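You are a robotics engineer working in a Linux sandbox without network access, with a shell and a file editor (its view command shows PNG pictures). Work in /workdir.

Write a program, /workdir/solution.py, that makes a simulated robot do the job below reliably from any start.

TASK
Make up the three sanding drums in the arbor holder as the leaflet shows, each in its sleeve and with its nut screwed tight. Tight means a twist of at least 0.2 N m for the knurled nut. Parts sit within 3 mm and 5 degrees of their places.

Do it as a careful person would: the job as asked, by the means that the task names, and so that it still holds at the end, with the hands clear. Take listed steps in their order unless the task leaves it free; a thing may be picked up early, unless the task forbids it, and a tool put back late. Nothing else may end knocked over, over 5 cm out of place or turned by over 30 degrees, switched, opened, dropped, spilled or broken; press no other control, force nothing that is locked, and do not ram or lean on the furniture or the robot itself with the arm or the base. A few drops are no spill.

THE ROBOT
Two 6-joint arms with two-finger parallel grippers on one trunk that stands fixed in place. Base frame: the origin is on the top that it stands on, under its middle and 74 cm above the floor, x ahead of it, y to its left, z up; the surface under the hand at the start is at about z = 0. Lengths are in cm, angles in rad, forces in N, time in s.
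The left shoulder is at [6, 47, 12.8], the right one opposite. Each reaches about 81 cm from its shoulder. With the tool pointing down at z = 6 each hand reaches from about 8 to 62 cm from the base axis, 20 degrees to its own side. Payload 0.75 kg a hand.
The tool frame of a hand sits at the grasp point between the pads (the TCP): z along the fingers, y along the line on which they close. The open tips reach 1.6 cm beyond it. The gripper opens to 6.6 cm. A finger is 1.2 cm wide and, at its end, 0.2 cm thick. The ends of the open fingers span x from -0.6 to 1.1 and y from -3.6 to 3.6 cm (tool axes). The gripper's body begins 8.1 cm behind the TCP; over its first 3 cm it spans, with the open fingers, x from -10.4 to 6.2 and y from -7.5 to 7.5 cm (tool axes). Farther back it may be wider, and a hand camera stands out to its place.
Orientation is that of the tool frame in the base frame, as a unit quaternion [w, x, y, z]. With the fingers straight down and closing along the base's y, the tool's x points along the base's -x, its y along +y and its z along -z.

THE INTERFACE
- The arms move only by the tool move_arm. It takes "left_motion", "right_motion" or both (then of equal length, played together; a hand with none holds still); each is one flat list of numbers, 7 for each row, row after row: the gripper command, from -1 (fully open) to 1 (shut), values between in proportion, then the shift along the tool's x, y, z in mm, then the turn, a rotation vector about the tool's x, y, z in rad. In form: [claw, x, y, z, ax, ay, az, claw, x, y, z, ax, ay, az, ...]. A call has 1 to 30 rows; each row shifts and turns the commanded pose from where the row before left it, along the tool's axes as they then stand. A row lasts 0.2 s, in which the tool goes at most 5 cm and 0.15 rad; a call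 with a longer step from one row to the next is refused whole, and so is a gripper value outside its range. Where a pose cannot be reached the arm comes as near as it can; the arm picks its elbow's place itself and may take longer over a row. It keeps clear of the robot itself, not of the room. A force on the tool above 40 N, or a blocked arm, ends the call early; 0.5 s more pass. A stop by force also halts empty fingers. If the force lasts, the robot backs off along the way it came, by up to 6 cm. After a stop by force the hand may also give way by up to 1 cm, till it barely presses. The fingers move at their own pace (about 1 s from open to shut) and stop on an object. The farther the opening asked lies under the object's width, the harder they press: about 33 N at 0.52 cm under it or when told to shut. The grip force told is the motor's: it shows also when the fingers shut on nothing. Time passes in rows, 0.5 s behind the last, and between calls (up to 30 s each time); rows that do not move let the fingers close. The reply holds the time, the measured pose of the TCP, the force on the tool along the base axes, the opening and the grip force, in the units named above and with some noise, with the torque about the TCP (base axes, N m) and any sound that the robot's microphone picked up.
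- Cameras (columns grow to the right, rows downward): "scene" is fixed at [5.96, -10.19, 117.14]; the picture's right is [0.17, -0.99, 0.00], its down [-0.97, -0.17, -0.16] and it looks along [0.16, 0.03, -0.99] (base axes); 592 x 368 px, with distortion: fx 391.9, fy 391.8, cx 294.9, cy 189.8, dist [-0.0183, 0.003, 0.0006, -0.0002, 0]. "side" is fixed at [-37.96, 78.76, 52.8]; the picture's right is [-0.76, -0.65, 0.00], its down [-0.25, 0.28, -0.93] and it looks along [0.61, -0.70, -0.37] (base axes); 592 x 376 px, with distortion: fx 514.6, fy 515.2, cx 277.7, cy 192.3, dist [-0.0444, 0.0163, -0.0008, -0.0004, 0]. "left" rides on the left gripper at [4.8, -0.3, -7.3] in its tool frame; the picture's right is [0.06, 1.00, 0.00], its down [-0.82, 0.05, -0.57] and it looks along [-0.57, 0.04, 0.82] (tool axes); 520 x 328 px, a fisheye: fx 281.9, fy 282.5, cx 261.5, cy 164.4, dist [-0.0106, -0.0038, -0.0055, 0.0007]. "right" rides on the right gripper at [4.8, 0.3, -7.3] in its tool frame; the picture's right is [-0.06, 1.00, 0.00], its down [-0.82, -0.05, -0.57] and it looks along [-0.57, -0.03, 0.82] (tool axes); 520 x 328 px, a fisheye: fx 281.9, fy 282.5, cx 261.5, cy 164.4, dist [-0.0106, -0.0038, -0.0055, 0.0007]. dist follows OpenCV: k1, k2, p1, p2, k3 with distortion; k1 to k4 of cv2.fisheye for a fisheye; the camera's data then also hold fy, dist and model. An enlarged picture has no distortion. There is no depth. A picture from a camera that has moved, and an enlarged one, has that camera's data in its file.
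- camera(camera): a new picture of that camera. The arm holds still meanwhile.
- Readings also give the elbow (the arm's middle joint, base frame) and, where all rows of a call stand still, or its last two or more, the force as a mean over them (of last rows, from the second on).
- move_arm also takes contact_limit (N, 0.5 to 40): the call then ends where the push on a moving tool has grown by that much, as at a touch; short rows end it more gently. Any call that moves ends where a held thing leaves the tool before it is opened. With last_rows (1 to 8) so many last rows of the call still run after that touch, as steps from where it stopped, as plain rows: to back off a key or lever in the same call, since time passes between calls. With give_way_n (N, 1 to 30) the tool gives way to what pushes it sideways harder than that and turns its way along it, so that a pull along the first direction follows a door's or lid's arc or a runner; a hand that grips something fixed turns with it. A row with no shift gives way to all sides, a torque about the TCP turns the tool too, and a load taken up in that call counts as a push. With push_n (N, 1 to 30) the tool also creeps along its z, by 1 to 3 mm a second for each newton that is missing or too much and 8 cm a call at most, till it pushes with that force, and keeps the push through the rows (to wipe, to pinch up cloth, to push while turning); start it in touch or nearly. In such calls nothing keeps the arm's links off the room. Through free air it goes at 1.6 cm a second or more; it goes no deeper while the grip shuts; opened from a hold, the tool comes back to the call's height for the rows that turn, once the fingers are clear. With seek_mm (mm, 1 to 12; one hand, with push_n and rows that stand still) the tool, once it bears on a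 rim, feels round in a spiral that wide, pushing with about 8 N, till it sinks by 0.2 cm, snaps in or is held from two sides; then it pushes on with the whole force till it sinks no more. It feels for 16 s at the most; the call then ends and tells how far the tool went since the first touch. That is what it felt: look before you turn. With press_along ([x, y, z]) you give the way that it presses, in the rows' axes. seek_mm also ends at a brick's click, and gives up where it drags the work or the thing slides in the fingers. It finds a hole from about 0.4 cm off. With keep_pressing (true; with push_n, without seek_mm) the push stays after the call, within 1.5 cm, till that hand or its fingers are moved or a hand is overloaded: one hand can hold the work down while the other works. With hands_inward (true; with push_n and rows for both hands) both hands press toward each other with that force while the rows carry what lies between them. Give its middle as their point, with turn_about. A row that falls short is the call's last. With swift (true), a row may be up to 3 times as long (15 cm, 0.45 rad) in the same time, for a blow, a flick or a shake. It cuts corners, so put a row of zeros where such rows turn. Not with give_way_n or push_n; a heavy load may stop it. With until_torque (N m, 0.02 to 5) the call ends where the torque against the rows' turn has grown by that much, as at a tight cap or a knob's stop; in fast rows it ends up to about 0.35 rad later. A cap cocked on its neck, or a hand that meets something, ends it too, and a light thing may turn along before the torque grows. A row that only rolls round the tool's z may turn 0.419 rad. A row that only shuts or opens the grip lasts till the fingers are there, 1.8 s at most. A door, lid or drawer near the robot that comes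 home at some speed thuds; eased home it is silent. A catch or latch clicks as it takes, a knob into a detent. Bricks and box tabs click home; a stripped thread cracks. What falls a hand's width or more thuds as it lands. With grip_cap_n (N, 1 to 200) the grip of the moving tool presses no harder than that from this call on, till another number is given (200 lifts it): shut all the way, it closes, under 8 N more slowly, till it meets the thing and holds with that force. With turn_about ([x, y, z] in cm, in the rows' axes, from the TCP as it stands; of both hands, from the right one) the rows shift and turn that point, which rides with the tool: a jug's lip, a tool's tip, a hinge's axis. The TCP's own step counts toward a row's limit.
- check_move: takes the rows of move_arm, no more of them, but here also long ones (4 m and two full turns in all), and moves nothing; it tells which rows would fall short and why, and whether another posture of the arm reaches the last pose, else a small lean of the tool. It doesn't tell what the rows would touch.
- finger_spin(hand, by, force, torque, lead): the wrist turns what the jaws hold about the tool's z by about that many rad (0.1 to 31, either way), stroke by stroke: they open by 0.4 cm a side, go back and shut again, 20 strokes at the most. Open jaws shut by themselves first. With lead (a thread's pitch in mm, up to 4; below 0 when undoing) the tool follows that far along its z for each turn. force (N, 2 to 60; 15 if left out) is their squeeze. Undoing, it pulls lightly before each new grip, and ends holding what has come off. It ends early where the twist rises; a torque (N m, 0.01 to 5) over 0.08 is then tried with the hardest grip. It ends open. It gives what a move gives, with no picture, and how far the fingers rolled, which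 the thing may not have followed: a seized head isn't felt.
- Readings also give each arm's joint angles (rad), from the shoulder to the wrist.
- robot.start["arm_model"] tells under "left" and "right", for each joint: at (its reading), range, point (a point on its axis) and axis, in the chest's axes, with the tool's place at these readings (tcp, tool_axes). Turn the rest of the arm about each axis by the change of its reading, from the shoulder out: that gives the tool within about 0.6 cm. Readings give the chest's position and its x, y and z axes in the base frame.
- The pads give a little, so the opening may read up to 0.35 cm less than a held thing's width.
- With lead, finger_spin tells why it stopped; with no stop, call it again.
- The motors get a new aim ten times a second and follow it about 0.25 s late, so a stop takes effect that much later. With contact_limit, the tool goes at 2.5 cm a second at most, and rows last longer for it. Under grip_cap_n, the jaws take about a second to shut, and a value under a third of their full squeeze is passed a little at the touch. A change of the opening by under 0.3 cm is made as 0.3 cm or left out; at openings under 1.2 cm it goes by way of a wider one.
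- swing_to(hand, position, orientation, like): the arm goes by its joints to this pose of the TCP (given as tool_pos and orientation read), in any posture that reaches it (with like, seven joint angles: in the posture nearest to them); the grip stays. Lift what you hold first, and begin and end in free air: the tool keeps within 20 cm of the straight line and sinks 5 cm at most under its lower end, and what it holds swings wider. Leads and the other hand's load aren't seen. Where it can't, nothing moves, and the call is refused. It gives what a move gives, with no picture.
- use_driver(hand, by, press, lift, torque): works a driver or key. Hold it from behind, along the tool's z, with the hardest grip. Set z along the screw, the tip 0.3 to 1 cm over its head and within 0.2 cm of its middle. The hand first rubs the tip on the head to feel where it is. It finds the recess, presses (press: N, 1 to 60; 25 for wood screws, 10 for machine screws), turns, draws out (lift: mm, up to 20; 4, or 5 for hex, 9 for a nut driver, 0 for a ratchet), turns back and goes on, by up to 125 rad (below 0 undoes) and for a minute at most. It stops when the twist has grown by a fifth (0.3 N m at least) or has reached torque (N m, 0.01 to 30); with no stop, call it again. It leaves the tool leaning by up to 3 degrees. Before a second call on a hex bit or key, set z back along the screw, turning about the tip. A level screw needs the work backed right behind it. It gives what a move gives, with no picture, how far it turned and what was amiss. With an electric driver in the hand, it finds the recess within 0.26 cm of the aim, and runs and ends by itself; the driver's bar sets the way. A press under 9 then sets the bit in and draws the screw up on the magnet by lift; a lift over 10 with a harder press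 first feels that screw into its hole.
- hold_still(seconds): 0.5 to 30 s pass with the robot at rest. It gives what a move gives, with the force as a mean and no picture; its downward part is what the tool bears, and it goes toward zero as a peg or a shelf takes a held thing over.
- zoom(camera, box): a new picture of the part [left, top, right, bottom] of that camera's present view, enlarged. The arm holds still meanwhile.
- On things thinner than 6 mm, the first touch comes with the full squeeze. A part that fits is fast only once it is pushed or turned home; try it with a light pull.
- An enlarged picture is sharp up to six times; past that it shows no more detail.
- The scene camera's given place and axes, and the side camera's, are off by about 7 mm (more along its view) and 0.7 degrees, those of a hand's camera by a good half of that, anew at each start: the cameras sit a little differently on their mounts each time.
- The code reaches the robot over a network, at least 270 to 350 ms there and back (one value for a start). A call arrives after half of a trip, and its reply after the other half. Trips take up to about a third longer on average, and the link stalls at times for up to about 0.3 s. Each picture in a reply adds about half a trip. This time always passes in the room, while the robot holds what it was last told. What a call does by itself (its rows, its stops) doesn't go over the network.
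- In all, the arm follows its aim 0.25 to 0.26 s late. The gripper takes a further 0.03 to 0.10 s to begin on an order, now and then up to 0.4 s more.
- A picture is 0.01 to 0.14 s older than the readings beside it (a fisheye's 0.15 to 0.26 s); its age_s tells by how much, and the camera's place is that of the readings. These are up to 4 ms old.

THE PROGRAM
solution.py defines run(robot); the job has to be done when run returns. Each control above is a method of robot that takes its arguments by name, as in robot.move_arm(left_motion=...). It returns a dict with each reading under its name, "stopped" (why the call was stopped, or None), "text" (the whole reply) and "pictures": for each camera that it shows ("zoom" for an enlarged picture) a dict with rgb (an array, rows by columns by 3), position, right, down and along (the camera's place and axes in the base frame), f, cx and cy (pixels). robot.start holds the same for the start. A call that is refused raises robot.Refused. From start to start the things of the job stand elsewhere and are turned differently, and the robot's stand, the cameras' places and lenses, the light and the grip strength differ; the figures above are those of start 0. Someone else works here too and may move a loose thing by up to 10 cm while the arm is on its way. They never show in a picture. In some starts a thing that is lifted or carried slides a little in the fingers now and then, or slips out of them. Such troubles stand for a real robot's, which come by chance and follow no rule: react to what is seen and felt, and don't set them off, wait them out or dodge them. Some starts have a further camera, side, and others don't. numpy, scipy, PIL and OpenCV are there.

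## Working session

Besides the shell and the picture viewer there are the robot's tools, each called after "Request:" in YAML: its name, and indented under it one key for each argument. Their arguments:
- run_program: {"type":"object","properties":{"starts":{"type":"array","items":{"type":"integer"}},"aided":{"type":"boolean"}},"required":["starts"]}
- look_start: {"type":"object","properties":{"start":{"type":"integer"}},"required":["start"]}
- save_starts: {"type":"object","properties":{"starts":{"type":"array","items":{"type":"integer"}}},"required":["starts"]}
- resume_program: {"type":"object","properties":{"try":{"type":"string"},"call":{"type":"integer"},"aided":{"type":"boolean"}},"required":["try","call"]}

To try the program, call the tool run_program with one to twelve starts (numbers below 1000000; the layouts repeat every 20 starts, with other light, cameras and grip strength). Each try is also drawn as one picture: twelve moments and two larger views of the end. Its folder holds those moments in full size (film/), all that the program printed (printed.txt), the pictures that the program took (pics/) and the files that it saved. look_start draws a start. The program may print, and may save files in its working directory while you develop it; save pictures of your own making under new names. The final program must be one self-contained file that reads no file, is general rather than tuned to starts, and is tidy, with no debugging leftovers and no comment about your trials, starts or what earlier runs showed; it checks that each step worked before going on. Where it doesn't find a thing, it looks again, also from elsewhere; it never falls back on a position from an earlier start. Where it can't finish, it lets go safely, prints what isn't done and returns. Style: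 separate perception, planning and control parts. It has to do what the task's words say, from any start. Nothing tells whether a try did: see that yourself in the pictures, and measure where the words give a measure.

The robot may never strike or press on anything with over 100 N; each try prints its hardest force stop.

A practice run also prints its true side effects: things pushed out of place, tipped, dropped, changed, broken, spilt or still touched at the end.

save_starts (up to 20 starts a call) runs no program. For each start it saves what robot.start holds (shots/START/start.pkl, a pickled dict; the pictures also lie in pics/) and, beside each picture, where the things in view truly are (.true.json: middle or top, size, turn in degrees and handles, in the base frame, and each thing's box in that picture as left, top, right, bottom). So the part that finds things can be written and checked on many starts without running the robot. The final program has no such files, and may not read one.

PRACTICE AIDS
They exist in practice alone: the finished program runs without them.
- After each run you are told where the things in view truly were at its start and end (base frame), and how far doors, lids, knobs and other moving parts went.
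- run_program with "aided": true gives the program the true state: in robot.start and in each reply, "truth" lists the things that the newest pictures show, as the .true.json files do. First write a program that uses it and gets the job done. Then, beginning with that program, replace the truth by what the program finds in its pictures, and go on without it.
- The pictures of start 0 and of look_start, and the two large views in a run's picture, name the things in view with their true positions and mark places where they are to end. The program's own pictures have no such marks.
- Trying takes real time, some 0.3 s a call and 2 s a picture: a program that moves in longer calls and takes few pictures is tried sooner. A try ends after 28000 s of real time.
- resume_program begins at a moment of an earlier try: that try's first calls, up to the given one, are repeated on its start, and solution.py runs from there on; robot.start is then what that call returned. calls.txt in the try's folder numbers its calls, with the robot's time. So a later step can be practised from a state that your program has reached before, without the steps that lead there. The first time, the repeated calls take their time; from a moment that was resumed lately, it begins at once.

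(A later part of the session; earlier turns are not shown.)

```bash
cd /workdir && cat src/f_plan.py src/g_hand.py
```

```text
# ======================================================================================
# Planning: grasps and ways
# ======================================================================================

@dataclass(frozen=True)
class Handling:
    """How a kind of part is taken and put."""
    height: float       # of the grasp point over the part's foot
    pad: tuple          # the grasp point in the tool frame
    width: float        # room left beside the part by each open finger
    force: float        # of the grip, N
    pitches: tuple      # of the tool, the best first
    lead_in: float      # how far the part goes in or on, from where it first meets what takes it
    rest: float = 0.0   # how far over its seat it comes to rest when it is put on


HANDLING = {
    'arbor': Handling(5.9, (0.28, 0, 0.5), 1.0, 40, (0.35, 0.5, 0.2, 0.65), SHANK),
    'drum': Handling(3.4, (0.28, 0, 0.5), 0.9, 10, (0.2, 0.35, 0.05, 0.5, 0.65, -0.15),
                     ARBOR_HEIGHT - COLLAR_TOP),
    'sleeve': Handling(3.2, (0.28, 0, 0.5), 0.9, 6, (0.2, 0.35, 0.05, 0.5, 0.65, -0.15),
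                       DRUM_HEIGHT - FLANGE),
    'nut': Handling(0.3, (0.25, 0, 1.6), 0.8, 20, (0.0, 0.2, 0.4, 0.6, -0.2), 0.48, 0.72),
}
YAW_OFFSETS = np.radians([0, 20, -20, 40, -40, 60, -60, 85, -85, 110, -110, 140, -140])
GRIPPER_BODY = np.concatenate([block_points(*block) for block in GRIPPER_BLOCKS])
FINE_FINGER = np.array([[np.interp(-z, -FINGER[:, 0], column) for column in FINGER.T]
                        for z in np.linspace(FINGER[0, 0], FINGER[-1, 0], 12)])


def grasp_width(part):
    return 2 * float(np.interp(0.6 * part.shape.height, part.shape.heights, part.shape.radii))


def opening_for(part):
    return min(FULL_GAP, grasp_width(part) + 2 * HANDLING[part.kind].width)


def grasp_pose(kind, foot, yaw, pitch):
    """The tool's pose that holds an upright part whose foot is at this point."""
    handling, axes = HANDLING[kind], hand_down(yaw, pitch)
    lean = 0.55 * abs(math.sin(pitch)) if kind == 'nut' else 0.0
    return Pose(foot + UP * (handling.height + lean) - axes @ handling.pad, axes)


def surface_points(shape):
    angle = np.arange(8) * math.pi / 4
    return np.array([(r * math.cos(a), r * math.sin(a), z) for a in angle
                     for z, r in zip(shape.heights, shape.radii)])


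class Planner:
    """Finds poses and ways for one arm that keep clear of what is on the bench."""

    def __init__(self, calibration, bench):
        self.calibration, self.linkage, self.bench = calibration, calibration.linkage, bench
        self.base = flat_pose(*self.linkage.shoulder[:2])

    def bearing(self, point):
        return math.atan2(point[1] - self.base.p[1], point[0] - self.base.p[0])

    def joints(self, tool):
        """The joints for a tool pose, or None if it needs an awkward posture."""
        q = self.calibration.joints(tool)
        if q is None:
            return None
        low, high = self.linkage.limits.T
        handy = 0.45 < q[2] < 2.75 and abs(q[3]) < 1.3 and q[4] > 0.4 and q[1] > -0.95
        return q if handy and np.all((q > low + 0.1) & (q < high - 0.1)) else None

    def room(self, tool, gap, without=(), load=None):
        """The least distance of the hand and its load from anything, less a safety margin."""
        fingers = np.concatenate([finger_points(gap, side, FINE_FINGER) for side in (-1, 1)])
        local = np.concatenate([fingers, GRIPPER_BODY] + ([] if load is None else [load]))
        margins = np.interp(-local[:, 2], (0, 8), (0.3, 1.2))
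        points = tool.outer(local)
        least = 5 * np.min(points[:, 2] - margins + 0.22)
        for shape, pose in self.bench.solids(without) + [(ARM_BASE, self.base)]:
            if shape.distance(pose.inner(tool.p)) < 30:
                least = min(least, np.min(shape.distance(pose.inner(points)) - margins))
        return least

    def cost(self, tool, rise, gap, without):
        """How awkward it is to come straight down to a pose from this far above; None if it can't be."""
        postures = [self.joints(tool.raised(height)) for height in (0, rise)]
        if any(q is None for q in postures):
            return None
        room = min(self.room(tool.raised(height), gap, without) for height in np.linspace(0, rise, 3))
        if room < 0:
            return None
        stretch = max(0.0, 0.9 - postures[1][2]) + max(0.0, postures[0][2] - 2.4)
        return 1.5 * max(0.0, 1.0 - room) + 1.5 * stretch + 0.5 * abs(postures[0][3])

    def approaches(self, part, foot, pitch, rise, without, leeway=0.0):
        """The (cost, yaw) at which the part can be held at a place, the best first.

        With a leeway, the hand must be free to turn so far to either side.
        """
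        found = []
        for offset in YAW_OFFSETS:
            if found and 0.3 * abs(offset) > min(found)[0] + 0.3:
                break
            yaw = self.bearing(foot) + offset
            costs = [self.cost(grasp_pose(part.kind, foot, yaw + turn, pitch), rise, opening_for(part), without)
                     for turn in {-leeway, 0.0, leeway}]
            if None not in costs:
                found.append((np.mean(costs) + 0.3 * abs(offset), yaw))
        return sorted(found)

    def pickups(self, part, pitch, foot=None):
        rise = part.shape.height - HANDLING[part.kind].height + 3.0
        return self.approaches(part, part.pose.p if foot is None else foot, pitch, rise, [part])

    def placings(self, part, size, pitch):
        if part.kind == 'nut' and pitch:
            return []
        handling = HANDLING[part.kind]
        return self.approaches(part, self.bench.seat(part.kind, size).p, pitch,
                               handling.rest + handling.lead_in + 1.2, [part, *self.bench.stack(size).values()],
                               0.55 if part.kind == 'arbor' else 0.0)

    def lifted(self, q, height):
        """The joints with the tool at least so high, drawn in as far as that needs."""
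        tool = self.calibration.tool(q)
        inward = -rot_z(self.bearing(tool.p))[:, 0]
        for back in range(0, 16, 2):
            raised = self.joints(tool.raised(max(0.0, height - tool.p[2])).shifted(inward * back))
            if raised is not None:
                return raised
        return q

    def folded(self, bearing, reach=27):
        """The joints with the hand high and drawn in, fingers down, at a bearing from the shoulder."""
        place = self.linkage.shoulder + rot_z(bearing) @ (reach, 0, 12)
        return self.linkage.joints(Pose(place, hand_down(bearing)))

    def way(self, start, goal, gap, without=(), load=None):
        """Joint waypoints from start to goal: the lowest way that keeps a good distance, or None."""
        def room(q):
            return self.room(self.calibration.tool(q), gap, without, load)

        def shortfall(waypoints):
            worst = 0.0
            for a, b in zip([start, *waypoints], waypoints):
                for q in np.linspace(a, b, int(np.abs((b - a) * (50, 50, 45, 22, 22, 10)).max() / 1.5) + 2):
                    place = self.calibration.tool(q).p
                    wanted = min(2.0, *(r - 0.3 + 0.2 * np.linalg.norm(place - p) for p, r in ends))
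                    worst = max(worst, wanted - room(q))
            return worst

        ends = [(self.calibration.tool(q).p, room(q)) for q in (start, goal)]
        ways = [[self.lifted(start, z), self.lifted(goal, z), goal] for z in (10, 13, 16, 19, 22)]
        detours = [[self.folded(start[0]), self.folded(goal[0])]]
        detours += [[self.folded((start[0] + goal[0]) / 2 + turn, reach)]
                    for turn in (0, 0.3, -0.3, 0.6, -0.6) for reach in (27, 36, 45)]
        ways += [[self.lifted(start, 20), *detour, self.lifted(goal, 20), goal] for detour in detours]
        shortfalls = []
        for waypoints in ways:
            shortfalls.append(shortfall(waypoints))
            if shortfalls[-1] <= 0:
                break
        return ways[int(np.argmin(shortfalls))] if min(shortfalls) < 1.5 else None

    def viewpoint(self, target, yaw, pitch, distance):
        """The tool's pose that has the target in the clear part of its camera's view."""
        axes = hand_down(yaw, pitch)
        return Pose(target - axes @ (self.calibration.mount.p + distance * np.array([-0.34, 0, 0.94])), axes)

    def lookout(self, target):
        """A posture that shows a place on the table from well above, or None."""
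        for distance, pitch, offset in itertools.product((26, 22), (0.0, -0.3, 0.3, 0.6), (0, 0.7, -0.7, 1.4, -1.4)):
            tool = self.viewpoint(target, self.bearing(target) + offset, pitch, distance)
            q = self.joints(tool)
            if q is not None and self.room(tool, FULL_GAP) > 2.5:
                return q
        return None

    def calibration_views(self):
        """Postures that show the holder from many sides, the plainest first."""
        views = []
        for offset, pitch, y, distance in itertools.product((0, 0.6, -0.6, 1.3, -1.3), (0.2, -0.15, 0.55),
                                                            (0, 6, -6), (26, 21)):
            target = self.bench.holder.outer((0, y, HOLDER_TOP))
            tool = self.viewpoint(target, self.bearing(target) + offset, pitch, distance)
            q = self.joints(tool)
            if q is not None and self.room(tool, FULL_GAP) > 3.0:
                views.append(q)
        return views


@dataclass
class Errand:
    """One carry of a part by one arm: to its seat, or to a spot on the table."""
    cost: float
    side: str
    part: Part
    size: str
    pitch: float
    yaw: float
    spot: np.ndarray = None


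def grip_cost(part, side, pitch):
    """The dislike of a way to hold the part, the greater the more often it went wrong."""
    return 0.25 * HANDLING[part.kind].pitches.index(pitch) + 0.6 * part.mishaps.count((side, pitch))


def direct_errands(planners, part, size, foot=None):
    errands = []
    for (side, planner), pitch in itertools.product(planners.items(), HANDLING[part.kind].pitches):
        placings = planner.placings(part, size, pitch)
        pickups = placings and planner.pickups(part, pitch, foot)
        if pickups:
            cost = placings[0][0] + pickups[0][0] + grip_cost(part, side, pitch)
            errands.append(Errand(cost, side, part, size, pitch, placings[0][1]))
    return errands


def free_spots(bench, part):
    """Places between the arms where a part can stand well apart from all else, the roomiest first."""
    spots = np.array([(x, y, 0.0) for x in range(10, 50, 3) for y in range(-24, 25, 3)])
    room = bench.clearance(spots + UP, [part])
    merit = np.minimum(room, 8) - 0.15 * np.abs(spots[:, 1]) - 0.1 * spots[:, 0]
    return [spots[k] for k in np.argsort(-merit) if room[k] > part.shape.radius + 2.5]


def relay_errands(planners, bench, part, size):
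    """Carries to a spot from which the part can be taken to its seat."""
    pickups = {(side, pitch): planners[side].pickups(part, pitch)
               for side in planners for pitch in HANDLING[part.kind].pitches}
    errands = []
    for spot in free_spots(bench, part):
        for (side, pitch), ways in pickups.items():
            put = ways and planners[side].pickups(part, pitch, spot)
            onward = put and direct_errands(planners, part, size, spot)
            if onward:
                cost = ways[0][0] + put[0][0] + grip_cost(part, side, pitch) + min(e.cost for e in onward)
                errands.append(Errand(cost + 2.5, side, part, size, pitch, put[0][1], spot))
                break
        if len(errands) >= 4:
            break
    return errands


def choose_errand(planners, bench, kind):
    """The next carry of this kind of part: the easiest one for the set that is hardest to serve."""
    options = []
    for size in bench.lacking(kind):
        errands = [e for part in bench.loose(kind, size) for e in direct_errands(planners, part, size)]
        if kind != 'arbor' and min((e.cost for e in errands), default=9) > 3.0:
            errands += [e for part in bench.loose(kind, size) for e in relay_errands(planners, bench, part, size)]
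        if errands:
            options.append(min(errands, key=lambda errand: errand.cost))
    if not options:
        raise Trouble(f'no {kind} within reach')
    return max(options, key=lambda errand: (errand.spot is None, errand.cost))


def search_targets(bench):
    """Places all over the table to look at, those nearest to where a part was lost first."""
    places = np.array([(x, y, 1.0) for x in range(2, 60, 11) for y in range(-48, 49, 12)])
    places = places[bench.furniture[LEAFLET].inner(places)[:, 0] < 5]
    lost = np.array([part.last_place for part in bench.missing()])
    order = np.argsort(np.linalg.norm(places[:, None, :2] - lost[:, :2], axis=-1).min(axis=1))
    return [place * (1, 1, 0) + UP for place in lost if np.any(place)] + list(places[order])
# ======================================================================================
# Control: one arm
# ======================================================================================

def droop(q):
    """How far the command lies from joints that stand at rest under the arm's weight."""
    return np.array([0, -0.017 - 0.017 * q[1], -0.006, 0, -0.004, 0])


def friction(q):
    """How much farther the command must lead each joint to keep it moving."""
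    return np.array([0.005, 0.0098 + 0.008 * q[1], 0.009, 0.003, 0.003, 0.006])


def command_for(q, way=0.0):
    """The command that brings the joints to q when they come this way."""
    return q + droop(q) + friction(q) * np.tanh(way / 0.01)


class Hand:
    """Drives one arm.  'q' holds its joints as read, 'aim' as commanded."""

    def __init__(self, robot, side, bench):
        self.robot, self.side, self.bench = robot, side, bench
        self.linkage = Linkage(robot.start, side)
        self.lens = Picture(robot.start['pictures'][side])
        self.note(robot.start)
        mount = self.linkage.tool(self.q).inverse() @ self.lens.given
        self.calibration = Calibration(self.linkage, mount)
        self.planner = Planner(self.calibration, bench)
        self.aim, self.adrift, self.claw = command_for(self.q), True, -1.0
        self.home = self.planner.folded(0.55 * np.sign(self.linkage.shoulder[1]))
        self.load, self.hold = None, None

    def note(self, reply):
        self.angles = reply[f'{self.side}_joint angles']
        self.q = self.linkage.read(self.angles, reply[f'{self.side}_tool_pos'])
        self.force = np.array(reply[f'{self.side}_contact_force'])
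        self.twist = reply[f'{self.side}_wrist_torque'][2]
        self.gap = reply[f'{self.side}_finger_gap']
        self.stopped = reply['stopped']

    @property
    def pose(self):
        return self.calibration.tool(self.q)

    def rows_to(self, start, end, pace):
        """Rows along the straight way between two sets of joint angles."""
        count = 1
        while True:
            poses = [self.linkage.tool(start + (end - start) * k / count) for k in range(count + 1)]
            steps = np.array([a.step_to(b) for a, b in zip(poses, poses[1:])])
            excess = max(np.linalg.norm(steps[:, :3], axis=1).max() / pace,
                         np.linalg.norm(steps[:, 3:], axis=1).max() / 0.13)
            if excess <= 1:
                return [[self.claw, *(step[:3] * 10), *step[3:]] for step in steps]
            count = max(count + 1, int(count * excess))

    def send(self, rows, **options):
        """Plays rows; False if they were stopped."""
        for first in range(0, len(rows), 30):
            motion = {f'{self.side}_motion': np.ravel(rows[first:first + 30]).tolist()}
            self.note(self.robot.move_arm(**motion, **options))
            if self.stopped:
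                self.aim, self.adrift = command_for(self.q), True
                return False
        return True

    def drive(self, aims, pace=3.5, **options):
        """Commands the joints through the aims, at a pace in cm per row."""
        rows = []
        for aim in aims:
            rows += self.rows_to(self.aim, aim, pace)
            self.aim = aim
        return self.send(rows, **options)

    def anchor(self):
        """Makes sure, in free air, that the robot's commanded pose is the one kept here."""
        tool = self.linkage.tool(self.aim)
        quaternion = np.roll(Rotation.from_matrix(tool.R).as_quat(), 1)
        try:
            self.note(self.robot.swing_to(hand=self.side, position=tool.p.tolist(),
                                          orientation=quaternion.tolist(), like=list(self.angles)))
            self.adrift = bool(self.stopped)
        except self.robot.Refused:
            self.adrift = True

    def fold(self):
        """Draws the hand in from where it starts and swings it out of the way."""
        self.drive([command_for(self.planner.folded(self.q[0])), command_for(self.home)])
        self.anchor()

    def travel_by_joints(self, goal, without=()):
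        load = self.load and self.hold.outer(surface_points(self.load.shape))
        waypoints = self.planner.way(self.q, goal, self.gap, [self.load, *without], load)
        if waypoints is None:
            raise Trouble(f'no clear way for the {self.side} arm')
        if self.adrift:
            self.anchor()
        aims = [command_for(b, 0.7 * (b - a)) for a, b in zip([self.q, *waypoints], waypoints)]
        if not self.drive(aims, 2.5 if self.load else 4.0):
            raise Trouble(f'the {self.side} arm was stopped on its way')

    def travel(self, tool, without=()):
        self.travel_by_joints(self.joints(tool), without)

    def park(self):
        if np.abs(self.q - self.home).max() > 0.1:
            self.travel_by_joints(self.home)
            self.anchor()

    def joints(self, tool):
        q = self.calibration.joints(tool)
        if q is None:
            raise Trouble(f'a pose is beyond the {self.side} arm')
        return q

    def slack(self, way, share=1.0):
        """The command's lead over the joints at rest, with the friction taken up for a move this way."""
        slack, sign = self.aim - command_for(self.q), np.sign(way)
        lacking = np.maximum(0.0, share * friction(self.q) - sign * slack)
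        return slack + sign * lacking * np.clip(np.abs(way) / 0.002 - 0.5, 0, 1)

    def glide(self, end, pace=1.0):
        """Moves straight to a pose, with all joints breaking loose together."""
        start = self.pose
        count = int(np.linalg.norm(end.p - start.p) / 1.5) + 1
        path = [self.q] + [self.joints(start.towards(end, (k + 1) / count)) for k in range(count)]
        slack = self.slack(path[1] - path[0])
        if not self.drive([command_for(q) + slack for q in path], pace):
            raise Trouble(f'the {self.side} arm was stopped')

    def rise(self, height, pace=1.0):
        self.glide(self.pose.raised(height), pace)

    def nudge(self, way, pace=0.5):
        """Moves the joints by a little."""
        if not self.drive([command_for(self.q + way) + self.slack(way, 0.7)], pace):
            raise Trouble(f'the {self.side} arm was stopped')

    def lean(self, shift):
        """Presses on what the hand holds, by aiming so far beyond where it is."""
        self.nudge(self.joints(self.pose.shifted(shift)) - self.q)

    def roll(self, angle):
        """Turns the last joint alone."""
        count = int(abs(angle) / 0.4) + 1
        self.aim = self.aim + np.eye(6)[5] * angle
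        self.send([[self.claw, 0, 0, 0, 0, 0, angle / count]] * count)

    def relax(self):
        """Takes back the command to where the arm stands."""
        self.drive([command_for(self.q)])

    def miss(self, tool, tip):
        """How far a point of the tool is from where a pose would put it."""
        return self.pose.outer(tip) - tool.outer(tip)

    def settle(self, tool, tip, across, along=0.2, rounds=10):
        """Corrects the command until the tip is within these distances, across and along the vertical."""
        for _ in range(rounds):
            miss = self.miss(tool, tip)
            if np.linalg.norm(miss[:2]) < across and abs(miss[2]) < along:
                break
            error = self.joints(tool) - self.q
            self.nudge(error - np.clip(0.3 * error, -0.003, 0.003), 1.0)
        trace('  settle', _, self.miss(tool, tip) * 10)

    def set_fingers(self, gap, force=200):
        self.claw = 1 - 2 * min(gap, FULL_GAP) / FULL_GAP
        self.send([[self.claw, 0, 0, 0, 0, 0, 0]] * (3 if gap == 0 else 1), grip_cap_n=force)

    def develop(self, shot, without):
        """A picture of the hand's camera, with its true pose and what blocks its view."""
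        picture = Picture(shot)
        picture.joints = self.calibration.joints_of(picture)
        picture.tool = self.calibration.tool(picture.joints)
        picture.pose = self.calibration.camera(picture.joints)
        picture.screens = [(Hull(finger_points(self.gap, side, FINGER[:4])), picture.tool) for side in (-1, 1)]
        for part in self.bench.parts:
            pose = picture.tool @ self.hold if part is self.load else part.pose
            if pose and part not in without and np.linalg.norm(pose.p - picture.pose.p) < 40:
                picture.screens.append((part.shape, pose))
        return picture

    def glance(self, without=()):
        return self.develop(self.robot.camera(camera=self.side)['pictures'][self.side], without)

    def look(self, points, margin, without=()):
        """An enlarged picture of some points and a margin (cm) round them."""
        self.lens.pose = self.calibration.camera(self.q)
        box = self.lens.box_round(points, margin * self.lens.scale_at(points).max())
        return self.develop(self.robot.zoom(camera=self.side, box=box)['pictures']['zoom'], without)

    def look_at(self, part, margin, pose=None):
        return self.look((pose or part.pose).outer(surface_points(part.shape)), margin, [part])

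    def sight_holder(self):
        """Improves the calibration by one more view of the holder."""
        picture, holder = self.glance(), self.bench.holder
        spread = self.calibration.spread_of(picture.joints, holder) + np.diag([0.03] * 3 + [0.002] * 3) ** 2
        doubt = math.sqrt(np.trace(spread[:3, :3]) + 100 * np.trace(spread[3:, 3:]))
        reaches = [r for r in (3, 2, 1.2, 0.7, 0.4, 0.2) if r < 3 * doubt] + [0.15, 0.05, 0.05]
        fit = fit_shape([picture], HOLDER, holder, spread, reaches)
        trace('  holder', doubt, holder.step_to(fit.pose) * [10, 10, 10, 57, 57, 57], fit.found, fit.expected)
        draw('holder', picture, [(HOLDER, fit.pose)])
        if fit.found > 40 and fit.support > 0.5:
            self.calibration.add_view(picture.joints, holder, fit)

    def calibrate(self):
        """Views the holder from the postures about which least is known."""
        views = self.planner.calibration_views()

        def doubt(q):
            spread = self.calibration.spread_of(q, self.bench.holder)
            return np.linalg.slogdet(spread + np.diag([0.02] * 3 + [0.001] * 3) ** 2)[1]

        while views and len(self.calibration.views) < 10:
            order = [doubt(q) for q in views] if self.calibration.views else [0]
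            view = views.pop(int(np.argmax(order)))
            if self.planner.way(self.q, view, self.gap):
                self.travel_by_joints(view)
                self.sight_holder()
        trace('calibration', self.side, self.calibration.values[:3], np.degrees(self.calibration.values[3:12]), self.calibration.values[12:15], 'sd', np.sqrt(np.diag(self.calibration.covariance))[12:15] * 10)
        if len(self.calibration.views) < 6:
            raise Trouble(f'the {self.side} camera does not make out the holder')
```

```bash
cd /workdir && cat src/h_job.py
```

```text
# ======================================================================================
# Control: looking for things
# ======================================================================================

class Lookout:
    """Takes the pictures that show what stands on the table."""

    def __init__(self, robot, bench, hands):
        self.robot, self.bench, self.hands = robot, bench, hands
        self.correction = 0.0

    def overhead(self, box=None):
        """A picture of the scene camera, whole or enlarged."""
        if box is None:
            picture = Picture(self.robot.camera(camera='scene')['pictures']['scene'])
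        else:
            picture = Picture(self.robot.zoom(camera='scene', box=box)['pictures']['zoom'])
        picture.pose = picture.given.raised(self.correction)
        return picture

    def measure(self, scene, block, guess, height_doubt):
        """The pose of a block that was roughly found, or None if it isn't there."""
        if guess is None:
            return None
        picture = self.overhead(scene.box_round(guess.outer(block_points(block.low, block.high)), 15))
        fit = locate_block(picture, block, guess, height_doubt)
        trace('block', fit.pose, fit.found, fit.expected)
        draw('block', picture, [(block, fit.pose)])
        return fit.pose if fit.support > 0.4 else None

    def find_furniture(self):
        """Finds the holder, which also tells the height of the table, then the rack and the leaflet."""
        for _ in range(4):
            scene = self.overhead()
            holder = self.measure(scene, HOLDER, find_furniture(scene)[0], 2.0)
            if holder:
                self.correction -= holder.p[2]
                scene.pose = scene.given.raised(self.correction)
                _, rack, leaflet = find_furniture(scene)
                rack = self.measure(scene, RACK, rack, 0.01)
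                if rack and leaflet:
                    self.bench.furniture = {HOLDER: holder.raised(-holder.p[2]), RACK: rack, LEAFLET: leaflet}
                    for arbor, slot in zip([p for p in self.bench.parts if p.kind == 'arbor'], RACK_SLOTS):
                        arbor.pose = rack @ slot
                    return
        raise Trouble('the holder, the rack or the leaflet does not show')

    def scan(self):
        """Looks for the missing parts from overhead."""
        find_standing([self.overhead(box) for box in tile_boxes(self.overhead())], self.bench)

    def inspect(self, target):
        """Looks for the missing parts round one place, with the nearer hand that can."""
        for hand in sorted(self.hands, key=lambda hand: np.linalg.norm(hand.linkage.shoulder - target)):
            posture = hand.planner.lookout(target)
            if posture is not None:
                make_way(self.hands, hand)
                hand.travel_by_joints(posture)
                picture = hand.look(target + block_points((-8, -8, 0), (8, 8, 3), 8), 1.0)
                draw('search', picture, [])
                find_standing([picture], self.bench)
                return

    def search(self):
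        """Finds the missing parts: from overhead, and failing that with the hands' cameras."""
        make_way(self.hands, None)
        self.scan()
        for target in search_targets(self.bench)[:7] if self.bench.missing() else ():
            self.inspect(target)
            if not self.bench.missing():
                break
        if self.bench.missing():
            raise Trouble(f'the {self.bench.missing()[0]} is nowhere to be seen')


def make_way(hands, worker):
    """Parks all hands but the one that is to work."""
    for hand in hands:
        if hand is not worker:
            hand.park()


# ======================================================================================
# Control: taking and fitting a part
# ======================================================================================

WRIST_REACH, SEAT_PLAY = 2.7, 0.25


def turned_to(pose, yaw):
    """The same place and axis, turned about that axis to a yaw."""
    axis = pose.R[:, 2]
    x = unit(np.cross(rot_z(yaw)[:, 1], axis))
    return Pose(pose.p, np.array([x, np.cross(axis, x), axis]).T)


class Carry:
    """Takes one part with one hand and puts it somewhere."""

    def __init__(self, hand, part, pitch):
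        self.hand, self.planner, self.bench = hand, hand.planner, hand.bench
        self.part, self.pitch, self.handling = part, pitch, HANDLING[part.kind]
        self.turn, self.turn_scores = None, 0.0

    def sight(self, reach):
        """Finds the standing part anew with the hand's camera."""
        part = self.part
        picture = self.hand.look_at(part, reach + 0.5)
        fit = locate_standing(picture, part.shape, part.pose, reach, 0.3)
        trace('sight', part, fit.pose, 'moved', fit.pose.p - part.pose.p, fit.found, fit.expected)
        draw('sight', picture, [(part.shape, fit.pose)])
        if fit.support < 0.5:
            part.lose(part.pose.p)
            raise Trouble(f'the {part} is not where it was')
        part.pose = fit.pose

    def pick(self):
        hand, part = self.hand, self.part
        rise = part.shape.height - self.handling.height + 2.5
        pickups = self.planner.pickups(part, self.pitch)
        if not pickups:
            raise Trouble(f'no way to take the {part}')
        yaw = pickups[0][1]

        def grasp():
            return grasp_pose(part.kind, part.pose.p, yaw, self.pitch)

        hand.travel(grasp().raised(max(rise + 1, 6.5 - self.handling.height)))
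        hand.set_fingers(opening_for(part))
        self.sight(2.0)
        hand.settle(grasp().raised(rise), self.handling.pad, 0.15, 0.5)
        self.sight(0.6)
        hand.glide(grasp().raised(0.3))
        hand.settle(grasp(), self.handling.pad, 0.1, 0.15)
        hand.set_fingers(0, self.handling.force)
        trace('gap', hand.gap, 'width', grasp_width(part))
        if not self.holding():
            raise Trouble(f'the fingers missed the {part}')
        hand.load, hand.hold = part, hand.pose.inverse() @ turned_to(part.pose, hand.pose.yaw)
        hand.hold.p[1] = 0.0
        hand.rise(SHANK + 2.0 if part.kind == 'arbor' else 3.0)
        self.check_hold()

    def holding(self):
        return abs(self.hand.gap - grasp_width(self.part) + 0.1) < 0.45

    def check_hold(self):
        """Measures how the part sits in the fingers."""
        hand, part = self.hand, self.part
        shape = Squashed(part.shape, (hand.gap + 0.075) / grasp_width(part)) if part.kind == 'drum' else part.shape
        for width, enough in ((1.0, 0.65), (2.5, 0.45)):
            picture = hand.look_at(part, 0.8 * width, hand.pose @ hand.hold)
            guess = picture.tool @ hand.hold
            fit = locate_held(picture, shape, guess, max(0.3, self.handling.height - 0.6), width)
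            trace('hold', part, guess.step_to(fit.pose) * [10, 10, 10, 57, 57, 57], fit.found, fit.expected, 'gap', hand.gap)
            draw('hold', picture, [(shape, fit.pose)])
            if fit.support > enough:
                break
        else:
            raise Trouble(f'the {part} is not in the fingers as it should be')
        hand.hold = picture.tool.inverse() @ fit.pose
        if part.kind == 'arbor' and fit.pose.p[2] > HOLDER_TOP:
            self.turn_scores = 0.5 * self.turn_scores + shank_scores(picture, fit.pose)
            self.turn = SHANK_TURNS[self.turn_scores.argmax()]
            trace('   turn', math.degrees(self.turn), self.turn_scores.max(), np.median(self.turn_scores))

    def tool_for(self, seat, yaw):
        """The tool's pose that puts the part on a seat, at a yaw or, for a hexagon, near it."""
        if self.turn is not None:
            yaw += wrap(seat.yaw - yaw - self.turn, math.pi / 3)
        return turned_to(seat, yaw) @ self.hand.hold.inverse()

    def lower(self, goal, entry, force=8.0):
        """Lowers the part until it is seated or bears so hard; gives the height that is left.

        Above the entry height it is steered; below, what it has entered guides it.
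        """
        hand, tip = self.hand, self.hand.hold.p
        unloaded, heights = hand.force[2], []
        for _ in range(60):
            miss = hand.miss(goal, tip)
            height, push = miss[2], hand.force[2] - unloaded
            trace('   lower', miss * 10 - (0, 0, entry * 10), 'F', hand.force)
            heights.append(height)
            stuck = len(heights) > 3 and heights[-4] - height < 0.08 and push > 0.4 * force
            if stuck or push > force or height < -0.25:
                break
            here = goal.raised(height)
            guided = height < entry - 0.4
            step = 0.8 if guided and height > 1.0 and push < 4 else 0.25
            way = hand.joints(here.raised(-step)) - hand.joints(here)
            if not guided and push < 4:
                way += 0.6 * (hand.joints(here) - hand.q)
            hand.nudge(way)
        return height

    def release(self):
        hand = self.hand
        self.part.pose = hand.pose @ hand.hold
        hand.relax()
        hand.set_fingers(opening_for(self.part))
        hand.load = hand.hold = None
        hand.rise(self.part.shape.height - self.handling.height + 3.5)

    def line_up(self, seat, yaw):
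        """Brings the part over its seat; gives the tool's pose that will seat it."""
        hand, entry = self.hand, self.handling.lead_in
        hand.travel(self.tool_for(seat, yaw).raised(entry + 2.0))
        self.check_hold()
        hand.sight_holder()
        goal = self.tool_for(seat, yaw)
        hand.settle(goal.raised(entry + 1.6), hand.hold.p, 0.15, 0.4)
        hand.glide(goal.raised(entry + 0.7))
        return goal

    def push_home(self, seat, yaw, goal):
        """Lowers the part onto its seat, also if it slides in the fingers; gives the height that is left."""
        hand, entry = self.hand, self.handling.lead_in
        for _ in range(3):
            self.lower(goal, entry)
            self.check_hold()
            left = seat.inner((hand.pose @ hand.hold).p)[2]
            trace('left', left)
            if left < SEAT_PLAY or left > entry - 0.3:
                break
            goal = self.tool_for(seat, yaw)
        return left

    def fit(self, size, yaw):
        hand, part = self.hand, self.part
        seat = self.bench.seat(part.kind, size).raised(self.handling.rest)
        for _ in range(5):
            left = self.push_home(seat, yaw, self.line_up(seat, yaw))
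            if left < SEAT_PLAY:
                break
            trace('MISSED', left)
            draw('missed', hand.look_at(part, 2.5, hand.pose @ hand.hold), [])
            hand.rise(self.handling.lead_in + 2.5 - left)
        else:
            raise Trouble(f'the {part} does not go in')
        part.size, part.fitted = size, True
        if part.kind == 'nut':
            hand.set_fingers(0)
            hand.roll(WRIST_REACH - hand.aim[5])
        self.release()
        self.check_seat(seat)

    def check_seat(self, seat):
        part = self.part
        guess = seat.raised(max(0.0, seat.inner(part.pose.p)[2]))
        picture = self.hand.look_at(part, 1.0, guess)
        fit = locate_standing(picture, part.shape, guess, 0.3, 0.15, 0.02)
        trace('seated', part, seat.step_to(fit.pose) * [10, 10, 10, 57, 57, 57], fit.found, fit.expected)
        draw('seated', picture, [(part.shape, fit.pose)])
        if fit.support < 0.4 or seat.inner(fit.pose.p)[2] > SEAT_PLAY + 0.1:
            part.lose(seat.p)
            raise Trouble(f'the {part} is not on its seat')
        part.pose = fit.pose

    def set_down(self, spot, yaw):
        hand = self.hand
        hand.travel(self.tool_for(Pose(spot), yaw).raised(3.0))
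        self.check_hold()
        goal = self.tool_for(Pose(spot), yaw)
        hand.glide(goal.raised(1.0))
        self.lower(goal, 0.0)
        self.release()
        self.part.pose = Pose(self.part.pose.p * (1, 1, 0))
        self.sight(0.6)


class Screwing:
    """Runs a nut down its thread by strokes of the wrist, and tightens it."""

    OPENING, SNUG, ENOUGH, AMPLE = 4.4, 0.11, 0.22, 0.25

    def __init__(self, hand, nut, yaw):
        self.hand, self.nut, self.yaw = hand, nut, yaw
        self.seat, self.pad = hand.bench.seat('nut', nut.size), HANDLING['nut'].pad
        self.idle_twists, self.heights = [], []

    def grasp(self, yaw):
        return grasp_pose('nut', self.nut.pose.p + UP * 0.08, yaw, 0.0)

    def measure(self):
        """Finds the nut anew; gives its height over its seat."""
        hand, nut = self.hand, self.nut
        picture = hand.look_at(nut, 1.0)
        fit = locate_standing(picture, NUT, turned_to(nut.pose, 0), 0.25, 0.3, 0.02)
        trace('   nut', self.seat.inner(fit.pose.p) * 10, fit.pose.tilt, fit.support, 'tool', self.seat.inner(hand.pose.p) * 10, 'idle', hand.twist)
        draw('spun', picture, [(NUT, fit.pose)])
        if fit.support < 0.4:
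            raise Trouble(f'the {nut} does not show on its arbor')
        nut.pose = fit.pose
        return self.seat.inner(nut.pose.p)[2]

    def wind_back(self):
        """Turns the open hand back, and feels the friction of the wrist itself."""
        hand = self.hand
        hand.roll(-WRIST_REACH - 0.15 - hand.aim[5])
        hand.roll(0.15)
        self.idle_twists.append(hand.twist)

    def come_down(self):
        hand = self.hand
        hand.travel(self.grasp(self.yaw).raised(3.5))
        hand.set_fingers(self.OPENING)
        self.wind_back()
        self.measure()
        hand.settle(self.grasp(hand.pose.yaw).raised(2.0), self.pad, 0.17, 0.4)

    def take_hold(self):
        hand = self.hand
        hand.settle(self.grasp(hand.pose.yaw), self.pad, 0.17, 0.17)
        self.heights.append(self.measure())
        hand.set_fingers(0)
        if abs(hand.gap - 2 * NUT.radius + 0.1) > 0.35:
            raise Trouble(f'the fingers missed the {self.nut}')

    def let_go(self):
        """Opens the fingers and turns back; a hand that has slid aside goes up first."""
        hand = self.hand
        slid = self.sliding()
        hand.set_fingers(self.OPENING)
        hand.relax()
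        if slid:
            hand.rise(3.5)
            self.come_down()
        else:
            self.wind_back()

    def sliding(self):
        return self.hand.stopped or abs(self.hand.pose.inner(self.nut.pose.p)[0] - self.pad[0]) > 0.55

    def turn(self, angle):
        """Turns the nut; gives the twist about its axis."""
        hand = self.hand
        hand.roll(angle)
        lever = (hand.pose.p - self.nut.pose.p) / 100
        twist = hand.twist - np.median(self.idle_twists) + np.cross(lever, hand.force)[2]
        trace('   roll', hand.q[5], 'twist', twist, 'F', hand.force, 'gap', hand.gap, hand.pose.inner(self.nut.pose.p))
        return 0.0 if hand.stopped else twist

    def stroke(self):
        """One turn of the wrist, fast while the nut sinks and is well above its seat; True if it resists."""
        hand, twists = self.hand, [0.0, 0.0]
        hand.lean(-0.15 * UP)
        sinking = len(self.heights) < 3 or self.heights[-1] < self.heights[-2] - 0.04
        free_end = hand.aim[5] + sinking * (self.heights[-1] - 0.05) / THREAD_LEAD * 2 * math.pi
        while hand.aim[5] < WRIST_REACH - 0.1 and not self.sliding():
            step = 0.15 if twists[-1] > self.SNUG else np.clip(free_end - hand.aim[5], 0.2, 1.9)
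            twists.append(self.turn(min(step, WRIST_REACH - hand.aim[5])))
            if min(twists[-2:]) > self.SNUG:
                return True
        return False

    def wrench(self):
        """Turns the seated nut hard; gives the twist that was reached.

        A sideways push keeps the arbor's hexagon from riding round in its hole.
        """
        hand, twists = self.hand, [0.0, 0.0]
        hand.lean(hand.pose.R @ rot_z(0.3) @ (0, 1.1, 0))
        while len(twists) < 11 and min(twists[-2:]) < 0.33 and not self.sliding():
            twists.append(self.turn(0.1))
        return float(np.convolve(twists, (0.5, 0.5), 'valid').max())

    def run(self):
        """Screws until the twist was ample twice, or enough in two of many tries."""
        self.come_down()
        seated, twists = False, [0.0, 0.0]
        for _ in range(22):
            self.take_hold()
            if seated:
                twist = self.wrench()
                twists = sorted([*twists, twist])
                seated = twists[-1] > self.ENOUGH or twist > 0.16
            else:
                seated = self.stroke()
            if twists[-2] > (self.ENOUGH if len(twists) > 7 else self.AMPLE):
                break
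            self.let_go()
        self.hand.set_fingers(self.OPENING)
        self.hand.relax()
        self.hand.rise(4.5)
        trace('SCREWED', np.array(twists[2:]), np.array(self.heights[-3:]))
        if twists[-2] < self.ENOUGH or np.median(self.heights[-3:]) > 0.3:
            raise Trouble(f'the {self.nut} does not screw home')
        self.nut.tight = True


# ======================================================================================
# Control: the job
# ======================================================================================

class Job:
    """Works through the leaflet's steps, and picks up again after a mishap."""

    PATIENCE = 10

    def __init__(self, robot):
        self.bench = Bench()
        self.hands = {side: Hand(robot, side, self.bench) for side in SIDES}
        self.planners = {side: hand.planner for side, hand in self.hands.items()}
        self.lookout = Lookout(robot, self.bench, list(self.hands.values()))
        self.carry = None

    def prepare(self):
        for hand in self.hands.values():
            hand.fold()
        self.lookout.find_furniture()
        self.lookout.scan()
        for hand in self.hands.values():
            hand.calibrate()
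            hand.park()
        feet = [hand.calibration.foot(hand.calibration.values).p for hand in self.hands.values()]
        self.bench.mast = Pose(np.mean(feet, axis=0) * (1, 1, 0))

    def slack_nuts(self):
        return [part for part in self.bench.parts if part.kind == 'nut' and part.fitted and not part.tight]

    def undone(self):
        return ([f'the {size} {kind} is not fitted' for kind in KINDS for size in self.bench.lacking(kind)]
                + [f'the {nut} is not tight' for nut in self.slack_nuts()])

    def worker(self, side):
        make_way(self.hands.values(), self.hands[side])
        return self.hands[side]

    def fetch(self, kind):
        errand = choose_errand(self.planners, self.bench, kind)
        trace('=====', kind, errand.size, errand.side, errand.pitch, errand.spot, errand.cost)
        self.carry = Carry(self.worker(errand.side), errand.part, errand.pitch)
        self.carry.pick()
        if errand.spot is None:
            self.carry.fit(errand.size, errand.yaw)
        else:
            self.carry.set_down(errand.spot, errand.yaw)
        self.carry = None

    def tighten(self, nut):
        ways = [(cost, side, yaw) for side, planner in self.planners.items()
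                for cost, yaw in planner.placings(nut, nut.size, 0.0)]
        _, side, yaw = min(ways)
        trace('===== tighten', nut, side)
        Screwing(self.worker(side), nut, yaw).run()

    def step(self):
        if self.bench.missing():
            self.lookout.search()
        elif self.slack_nuts():
            self.tighten(self.slack_nuts()[0])
        else:
            self.fetch(next(kind for kind in KINDS if self.bench.lacking(kind)))

    def free_hands(self):
        """Puts down what a hand still holds, and takes both hands up out of the work."""
        carry, self.carry = self.carry, None
        if carry and carry.part.pose:
            carry.part.mishaps.append((carry.hand.side, carry.pitch))
        for hand in self.hands.values():
            if hand.load:
                part = hand.load
                draw('trouble', hand.glance(), [])
                if carry.holding() and not part.fitted:
                    raise Trouble('still holding')
                hand.load = None
                if not part.fitted:
                    part.lose(hand.pose.p)
            if np.abs(hand.q - hand.home).max() > 0.1:
                hand.relax()
                hand.set_fingers(max(4.4, hand.gap + 1.5))
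                hand.rise(max(3.0, 13.0 - hand.pose.p[2]))
                hand.anchor()

    def work(self):
        self.prepare()
        troubles = 0
        while self.undone():
            try:
                self.step()
            except Trouble as trouble:
                troubles += 1
                trace('TROUBLE', trouble)
                if troubles > self.PATIENCE or 'nowhere' in str(trouble):
                    raise
                self.free_hands()


def run(robot):
    job = Job(robot)
    try:
        job.work()
    except Trouble as trouble:
        print(f'Stopped: {trouble}.')
    make_way(job.hands.values(), None)
    print('Not done: ' + ', '.join(job.undone()) if job.undone() else 'The three sanding drums are made up.')
```

```bash
cd /workdir && cat build.py dev/harness.py dev/holds.py dev/t21.py dev/x11.py dev/replay.py; cat sum.sh o.sh; ls; ls cases | head -30; ls cases | wc -l
```

```text
"""build.py final | dev [experiment.py]: joins src/*.py into solution.py"""
import sys,glob,re,ast
mode=sys.argv[1]
text='\n'.join(open(f).read().rstrip('\n')+'\n\n' for f in sorted(glob.glob('/workdir/src/*.py'))).rstrip('\n')+'\n'
if mode=='final':
    tree=ast.parse(text); drop=set()
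    for n in ast.walk(tree):
        if isinstance(n,ast.Expr) and isinstance(n.value,ast.Call) and getattr(n.value.func,'id','') in('trace','draw'):
            drop|=set(range(n.lineno,n.end_lineno+1))
    text=''.join(l for k,l in enumerate(text.splitlines(True),1) if k not in drop)
    ast.parse(text)
else:
    for f in sys.argv[2:]: text+='\n\n'+open(f).read()
    text+='\n\n'+open('/workdir/dev/harness.py').read()
open('/workdir/solution.py','w').write(text)
print(len(text.splitlines()),'lines')
# ---- dev harness ----
import pickle as _pickle, traceback as _tb, time as _time
from PIL import Image as _Image
np.set_printoptions(precision=2,suppress=True,linewidth=190)
class _Dev: out=None; log=[]; robot=None; clock=0; truth={}; n=0; views=[]
def _fmt(a):
    if isinstance(a,(float,np.floating)): return '%.3f'%a
    if isinstance(a,Pose): return '<%s tilt %.1f yaw %.0f>'%(a.p,math.degrees(min(a.tilt,math.pi-a.tilt)),math.degrees(a.yaw))
    return str(a)
def trace(*a):
    print('[%d %.0fs]'%(len(_Dev.log),_Dev.clock),*map(_fmt,a),file=_Dev.out,flush=True)
def draw(name,pic,items):
    if globals().get('RESUME') and len(_Dev.log)<RESUME[1]: return
    im=np.clip(pic.colours,0,255).astype(np.uint8)
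    for shape,pose in items:
        o=visible_outline(pic,shape,pose)
        if not len(o.cue): continue
        e,n,f=match_edges(pic,pose,o,2); px=pic.project(pose.outer(o.points)); f&=np.linalg.norm(e-px,axis=1)<1.0
        for p,k in zip(px,f):
            x,y=np.round(p).astype(int); im[y:y+2,x:x+2]=(0,255,0) if k else (255,0,0)
    _Dev.n+=1; tp=lambda P:(P.p.copy(),P.R.copy())
    call,cam=_Dev.lastpic
    _Dev.views.append(dict(name=name,call=call,cam=cam,pose=tp(pic.pose),tool=tp(pic.tool) if hasattr(pic,'tool') else None,items=[(s.__dict__.get('height'),s.__dict__.get('radius'),tp(p)) for s,p in items],gaps=dict(_Dev.gaps)))
    _Image.fromarray(im).save('v%03d_%03d_%s.jpg'%(len(_Dev.log),_Dev.n,name.replace(' ','_')),quality=90)
class _Logged:
    def __init__(s,robot):
        _Logged.last=s; s._r=robot; s.start=robot.start; s.Refused=robot.Refused; s._old=[]
        if globals().get('RESUME'):
            import glob
            d,n=RESUME; d='/workdir/runs/'+d; s.start,log=_pickle.load(open(d+'/log.pkl','rb')); s._old=log[:n]
            fs=sorted((f for f in glob.glob(d+'/pics/*.png') if not f.split('/')[-1].startswith('000_')),key=lambda f:int(f.split('/')[-1].split('_')[0]))
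            fresh=[p for e in log for p in e[3].get('pictures',{}).values() if 'file' not in p]
            for p,f in zip(fresh,fs[len(fs)-len(fresh):]): p['file']=f
    def _answer(s,name,kw):
        k=len(_Dev.log)
        if k>=len(s._old): return getattr(s._r,name)(**kw)
        assert s._old[k][0]==name,('replay differs at',k,name,s._old[k][0])
        r=dict(s._old[k][3])
        if 'refused' in r: raise s.Refused(r['refused'])
        r['pictures']={c:dict(p,rgb=np.array(_Image.open(p['file']).convert('RGB'))) for c,p in r.get('pictures',{}).items()}
        return r
    def __getattr__(s,name):
        def call(**kw):
            try: r=s._answer(name,kw)
            except s.Refused as e:
                trace('REFUSED',name,e); _Dev.log.append((name,None,kw,{'refused':str(e)})); raise
            slim=dict(r); slim['pictures']={k:{a:b for a,b in p.items() if a!='rgb'} for k,p in r.get('pictures',{}).items()}
            _Dev.log.append((name,None,kw,slim)); _Dev.clock=r.get('clock',_Dev.clock)
            if r.get('pictures'): _Dev.lastpic=(len(_Dev.log),list(r['pictures'])[0]); _Dev.lastcam=kw.get('camera')
            if 'left_finger_gap' in r: _Dev.gaps={h:r[h+'_finger_gap'] for h in SIDES}
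            if r.get('truth'): _Dev.truth=r['truth']
            if r.get('stopped'): trace('STOPPED',name,r['stopped'][:200])
            return r
        return call
_run=run
def run(robot):
    _Dev.out=open('out.txt','w'); _Dev.log=[]; t=_time.time()
    logged=_Logged(robot)
    try: _run(logged)
    except Exception: trace(_tb.format_exc()); print(_tb.format_exc()[-120:])
    finally:
        trace('END real',_time.time()-t,'cpu',_time.process_time()); _pickle.dump((logged.start,_Dev.log),open('log.pkl','wb')); _pickle.dump(_Dev.views,open('views.pkl','wb'))
"""offline test of the in-hand fit"""
import sys,glob,pickle,os,time
exec('\n'.join(open(f).read() for f in sorted(glob.glob('/workdir/'+os.environ.get('SRC','src')+'/*.py'))))
exec(open('/workdir/dev/harness.py').read().split('class _Logged')[0])
from PIL import Image
def trace(*a): pass
def mk(s):
    if s[0]=='squashed': return Squashed(mk(s[1]),s[2])
    if s[0]=='hull': h=Hull.__new__(Hull); h.normals,h.offsets=s[1:]; return h
    return eval(s[1])
def kind(c):
    s=c['shape']; s=s[1] if s[0]=='squashed' else s; return s[1].split('[')[0].lower().rstrip('s')
def load(c):
    p=Picture(dict(c['shot'],rgb=np.array(Image.open(c['shot']['file']).convert('RGB'))))
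    p.pose,p.tool=Pose(*c['pose']),Pose(*c['tool']); p.screens=[(mk(s),Pose(*q)) for s,q in c['screens']]
    return p,mk(c['shape']),Pose(*c['guess'])
def cases(k=None):
    out=[]
    for f in sorted(glob.glob('/workdir/cases/*.pkl')):
        cs=pickle.load(open(f,'rb')); offs=[]
        for c in cs:
            h=mk(c['shape']).height; m=Pose(*c['fit']).outer((0,0,h/2))
            ts=[t for t in c['truth'] if kind(c) in t['name']]
            c['t']=min(ts,key=lambda t:np.linalg.norm(t['centre']-m)) if ts else None
            if c['t']: offs.append(c['t']['centre']-m)
        for c in cs: c['off']=np.median(offs,axis=0)
        out+=[c for c in cs if c['t'] and (k is None or kind(c)==k)]
    return out
def err(c,pose,shape):
    d=(pose.outer((0,0,shape.height/2))+c['off']-c['t']['centre'])*10
    return np.linalg.norm(d[:2]),d[2],math.degrees(pose.tilt)-c['t']['tilt']
def overlay(pic,items):
    im=np.clip(pic.colours,0,255).astype(np.uint8)
    for shape,pose in items:
        o=visible_outline(pic,shape,pose)
        e,n,f=match_edges(pic,pose,o,2); px=pic.project(pose.outer(o.points)); f&=np.linalg.norm(e-px,axis=1)<1.0
        for p,k in zip(px,f):
            x,y=np.round(p).astype(int); im[y:y+2,x:x+2]=(0,255,0) if k else (255,0,0)
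    return Image.fromarray(im)
exec(open('/workdir/dev/holds.py').read())
rng=np.random.default_rng(0)
def held(picture, shape, guess, pivot, step, blur, tries, reach):
    steps = nudge_grid(x=span(0.4 * reach, step), z=span(1.0 * reach, step), about_y=span(0.21 * reach, 0.3 * step))
    steps[:, 0] -= pivot * np.sin(steps[:, 4]); steps[:, 2] += pivot * (1 - np.cos(steps[:, 4]))
    swing = np.eye(6); swing[0, 4], swing[1, 3] = -pivot, pivot
    doubt = (0.2 * reach, 0.04, 0.3 * reach, 0.008, 0.08 * reach, 1e-4)
    return best_fit(picture, shape, guess, steps, blur, swing @ np.diag(np.square(doubt)) @ swing.T, tries)
k=sys.argv[1]; cs=cases(k); cs=[c for i,c in enumerate(cs) if (c['support']<0.8 or i%3==0) and not (c['run'].endswith('16') and c['call']>77)]
L=[load(c) for c in cs]; G=[]
for c,(pic,shape,guess) in zip(cs,L):
    a=rng.uniform(-.12,.12); pv=c['pivot']
    G.append(guess.nudged(np.array([rng.uniform(-.2,.2)-pv*np.sin(a),0,rng.uniform(-.4,.4),0,a,0])))
for cfg in eval(sys.argv[2]):
    t=time.time(); E=[]
    for c,(pic,shape,_),g in zip(cs,L,G):
        f=held(pic,shape,g,c['pivot'],*cfg); E.append((*err(c,f.pose,shape),f.support))
    E=np.array(E); bad=(np.abs(E[:,2])>2.1)|(np.abs(E[:,1])>2.5)
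    print(cfg,'n',len(E),'bad',bad.sum(),'support of bad',np.sort(E[bad,3]).round(2)[-8:],'good',np.percentile(E[~bad,3],[0,5,25]).round(2),'%.2fs'%((time.time()-t)/len(E)))
RESUME=('028_start41',514)
_take=Screwing.take_hold
def rel(h):
    p=np.array(_Dev.log[-1][3][h.side+'_tool_pos'])
    y={t['name'].split()[-1]:t['yaw'] for t in _Dev.truth if np.linalg.norm(np.array(t['centre'][:2])-p[:2])<4.5}
    return (y['nut']-y['arbor'])%360
def again(s): s.let_go(); _take(s)
def undo(s,goal):
    h=s.hand
    for k in range(6):
        h.set_fingers(4.4); h.relax(); h.roll(0.5-h.aim[5]); _take(s)
        for j in range(14):
            if 25<(rel(h)-goal)%360<180 or s.sliding(): break
            h.roll(-0.4 if (rel(h)-goal+180)%360-180<8 else -0.2)
        ok=25<(rel(h)-goal)%360<180; trace('EXP   undo',j,rel(h))
        again(s)
        if ok: return
def steps(s,n,step):
    out=[]
    for k in range(n):
        t=s.turn(step); out.append('%d:%d'%(rel(s.hand),100*t))
        if s.sliding(): break
    return ' '.join(out)+' at %s'%s.hand.pose.inner(s.nut.pose.p)
def to_seat(s,goal):
    while 22<(rel(s.hand)-goal)%360<180: s.turn(0.12)
def take_hold(s):
    if len(_Dev.log)<RESUME[1]: return _take(s)
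    h=s.hand; _take(s); tw=[0,0]
    while min(tw[-2:])<0.09:
        if h.aim[5]>2.3: again(s)
        tw.append(s.turn(0.15))
    goal=rel(h); trace('EXP goal',goal); again(s)
    def A(): trace('EXP slow',steps(s,22,0.05))
    def B():
        for k in range(4): trace('EXP fast',steps(s,1,1.59)); again(s)
    def C():
        for k in range(3): t=s.wrench(); trace('EXP wrench',t,rel(h)); again(s)
    def D():
        for k in range(3): h.lean(h.pose.R@(0,0.6,0)-0.15*UP); trace('EXP leanfast',steps(s,2,0.399)); again(s)
    def E():
        for k in range(3): h.lean(-0.15*UP); trace('EXP 0.2',steps(s,6,0.2)); again(s)
    def F():
        for k in range(2):
            r=h.robot.finger_spin(hand=h.side,by=1.5,force=30,torque=0.35,lead=1.25); h.note(r); trace('EXP spin',rel(h),r['text'][:300].replace('\n',' '))
            h.aim,h.adrift=command_for(h.q),True; h.claw=1-2*4.4/FULL_GAP; h.set_fingers(4.4); h.rise(3.5); s.come_down(); _take(s)
    for f in (A,B,C,D,E,F):
        undo(s,goal); to_seat(s,goal); f(); again(s)
    raise SystemError
Screwing.take_hold=take_hold
"""replay.py RUN N [extra.py]: runs src offline against a logged run for N calls"""
import sys,os,subprocess,glob,tempfile
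run,n=sys.argv[1],int(sys.argv[2])
text='\n'.join(open(f).read() for f in sorted(glob.glob('/workdir/'+os.environ.get('SRC','src')+'/*.py')))
text+="\nRESUME=(%r,%d)\n"%(run,n)
for f in sys.argv[3:]: text+='\n'+open(f).read()
text+='\n'+open('/workdir/dev/harness.py').read()
W='/tmp/replay/'+run; os.makedirs(W,exist_ok=True); os.chdir(W); open('prog.py','w').write(text)
sys.path.insert(0,W); import prog
class Fake:
    start=None
    class Refused(Exception): pass
    def __getattr__(s,k): raise SystemError('live call '+k)
prog.run(Fake())
#!/bin/bash
# sum.sh RUN: short summary of each start of a run
for d in /workdir/runs/$1_start*; do echo "== $(basename $d)"; sed 's/  */ /g; s/\[ /[/g; s/ \]/]/g' $d/out.txt | grep "TROUBLE\|MISSED\|SCREWED\|STOPPED\|END\|Error\|REFUSED" | cut -c1-${2:-130} | head -${3:-12}; done
#!/bin/bash
# o.sh start [run]: newest log of a start
d=$(ls -d /workdir/runs/${2:-*}_start$1 | tail -1); sed 's/  */ /g; s/\[ /[/g; s/ \]/]/g' $d/out.txt
build.py
cases
dev
mont.py
o.sh
pics
runs
shots
solution.py
src
src_028
src_old1
src_old2
start0
sum.sh
028_start15.pkl
028_start16.pkl
028_start17.pkl
028_start18.pkl
028_start19.pkl
028_start40.pkl
028_start41.pkl
028_start42.pkl
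028_start43.pkl
028_start44.pkl
028_start46.pkl
028_start5.pkl
12
```

```bash
cd /workdir && (timeout 500 python3 dev/t21.py drum "[(0.1,0.08,3,1),(0.1,0.05,6,1)]" & timeout 500 python3 dev/t21.py sleeve "[(0.1,0.08,3,1),(0.1,0.05,6,1)]" ; wait; timeout 300 python3 dev/t21.py nut "[(0.1,0.08,3,1),(0.1,0.05,6,1)]")
```

```text
(0.1, 0.08, 3, 1) n 37 bad 10 support of bad [0.48 0.49 0.53 0.55 0.55 0.56 0.63 0.69] good [0.65 0.85 0.92] 0.37s
(0.1, 0.05, 6, 1) n 37 bad 4 support of bad [0.24 0.24 0.55 0.66] good [0.67 0.8  0.93] 0.48s
(0.1, 0.08, 3, 1) n 39 bad 0 support of bad [] good [0.69 0.74 0.8 ] 0.46s
(0.1, 0.05, 6, 1) n 39 bad 0 support of bad [] good [0.69 0.74 0.8 ] 0.57s
(0.1, 0.08, 3, 1) n 26 bad 1 support of bad [0.82] good [0.93 0.94 0.96] 0.27s
(0.1, 0.05, 6, 1) n 26 bad 0 support of bad [] good [0.94 0.95 0.96] 0.45s
```

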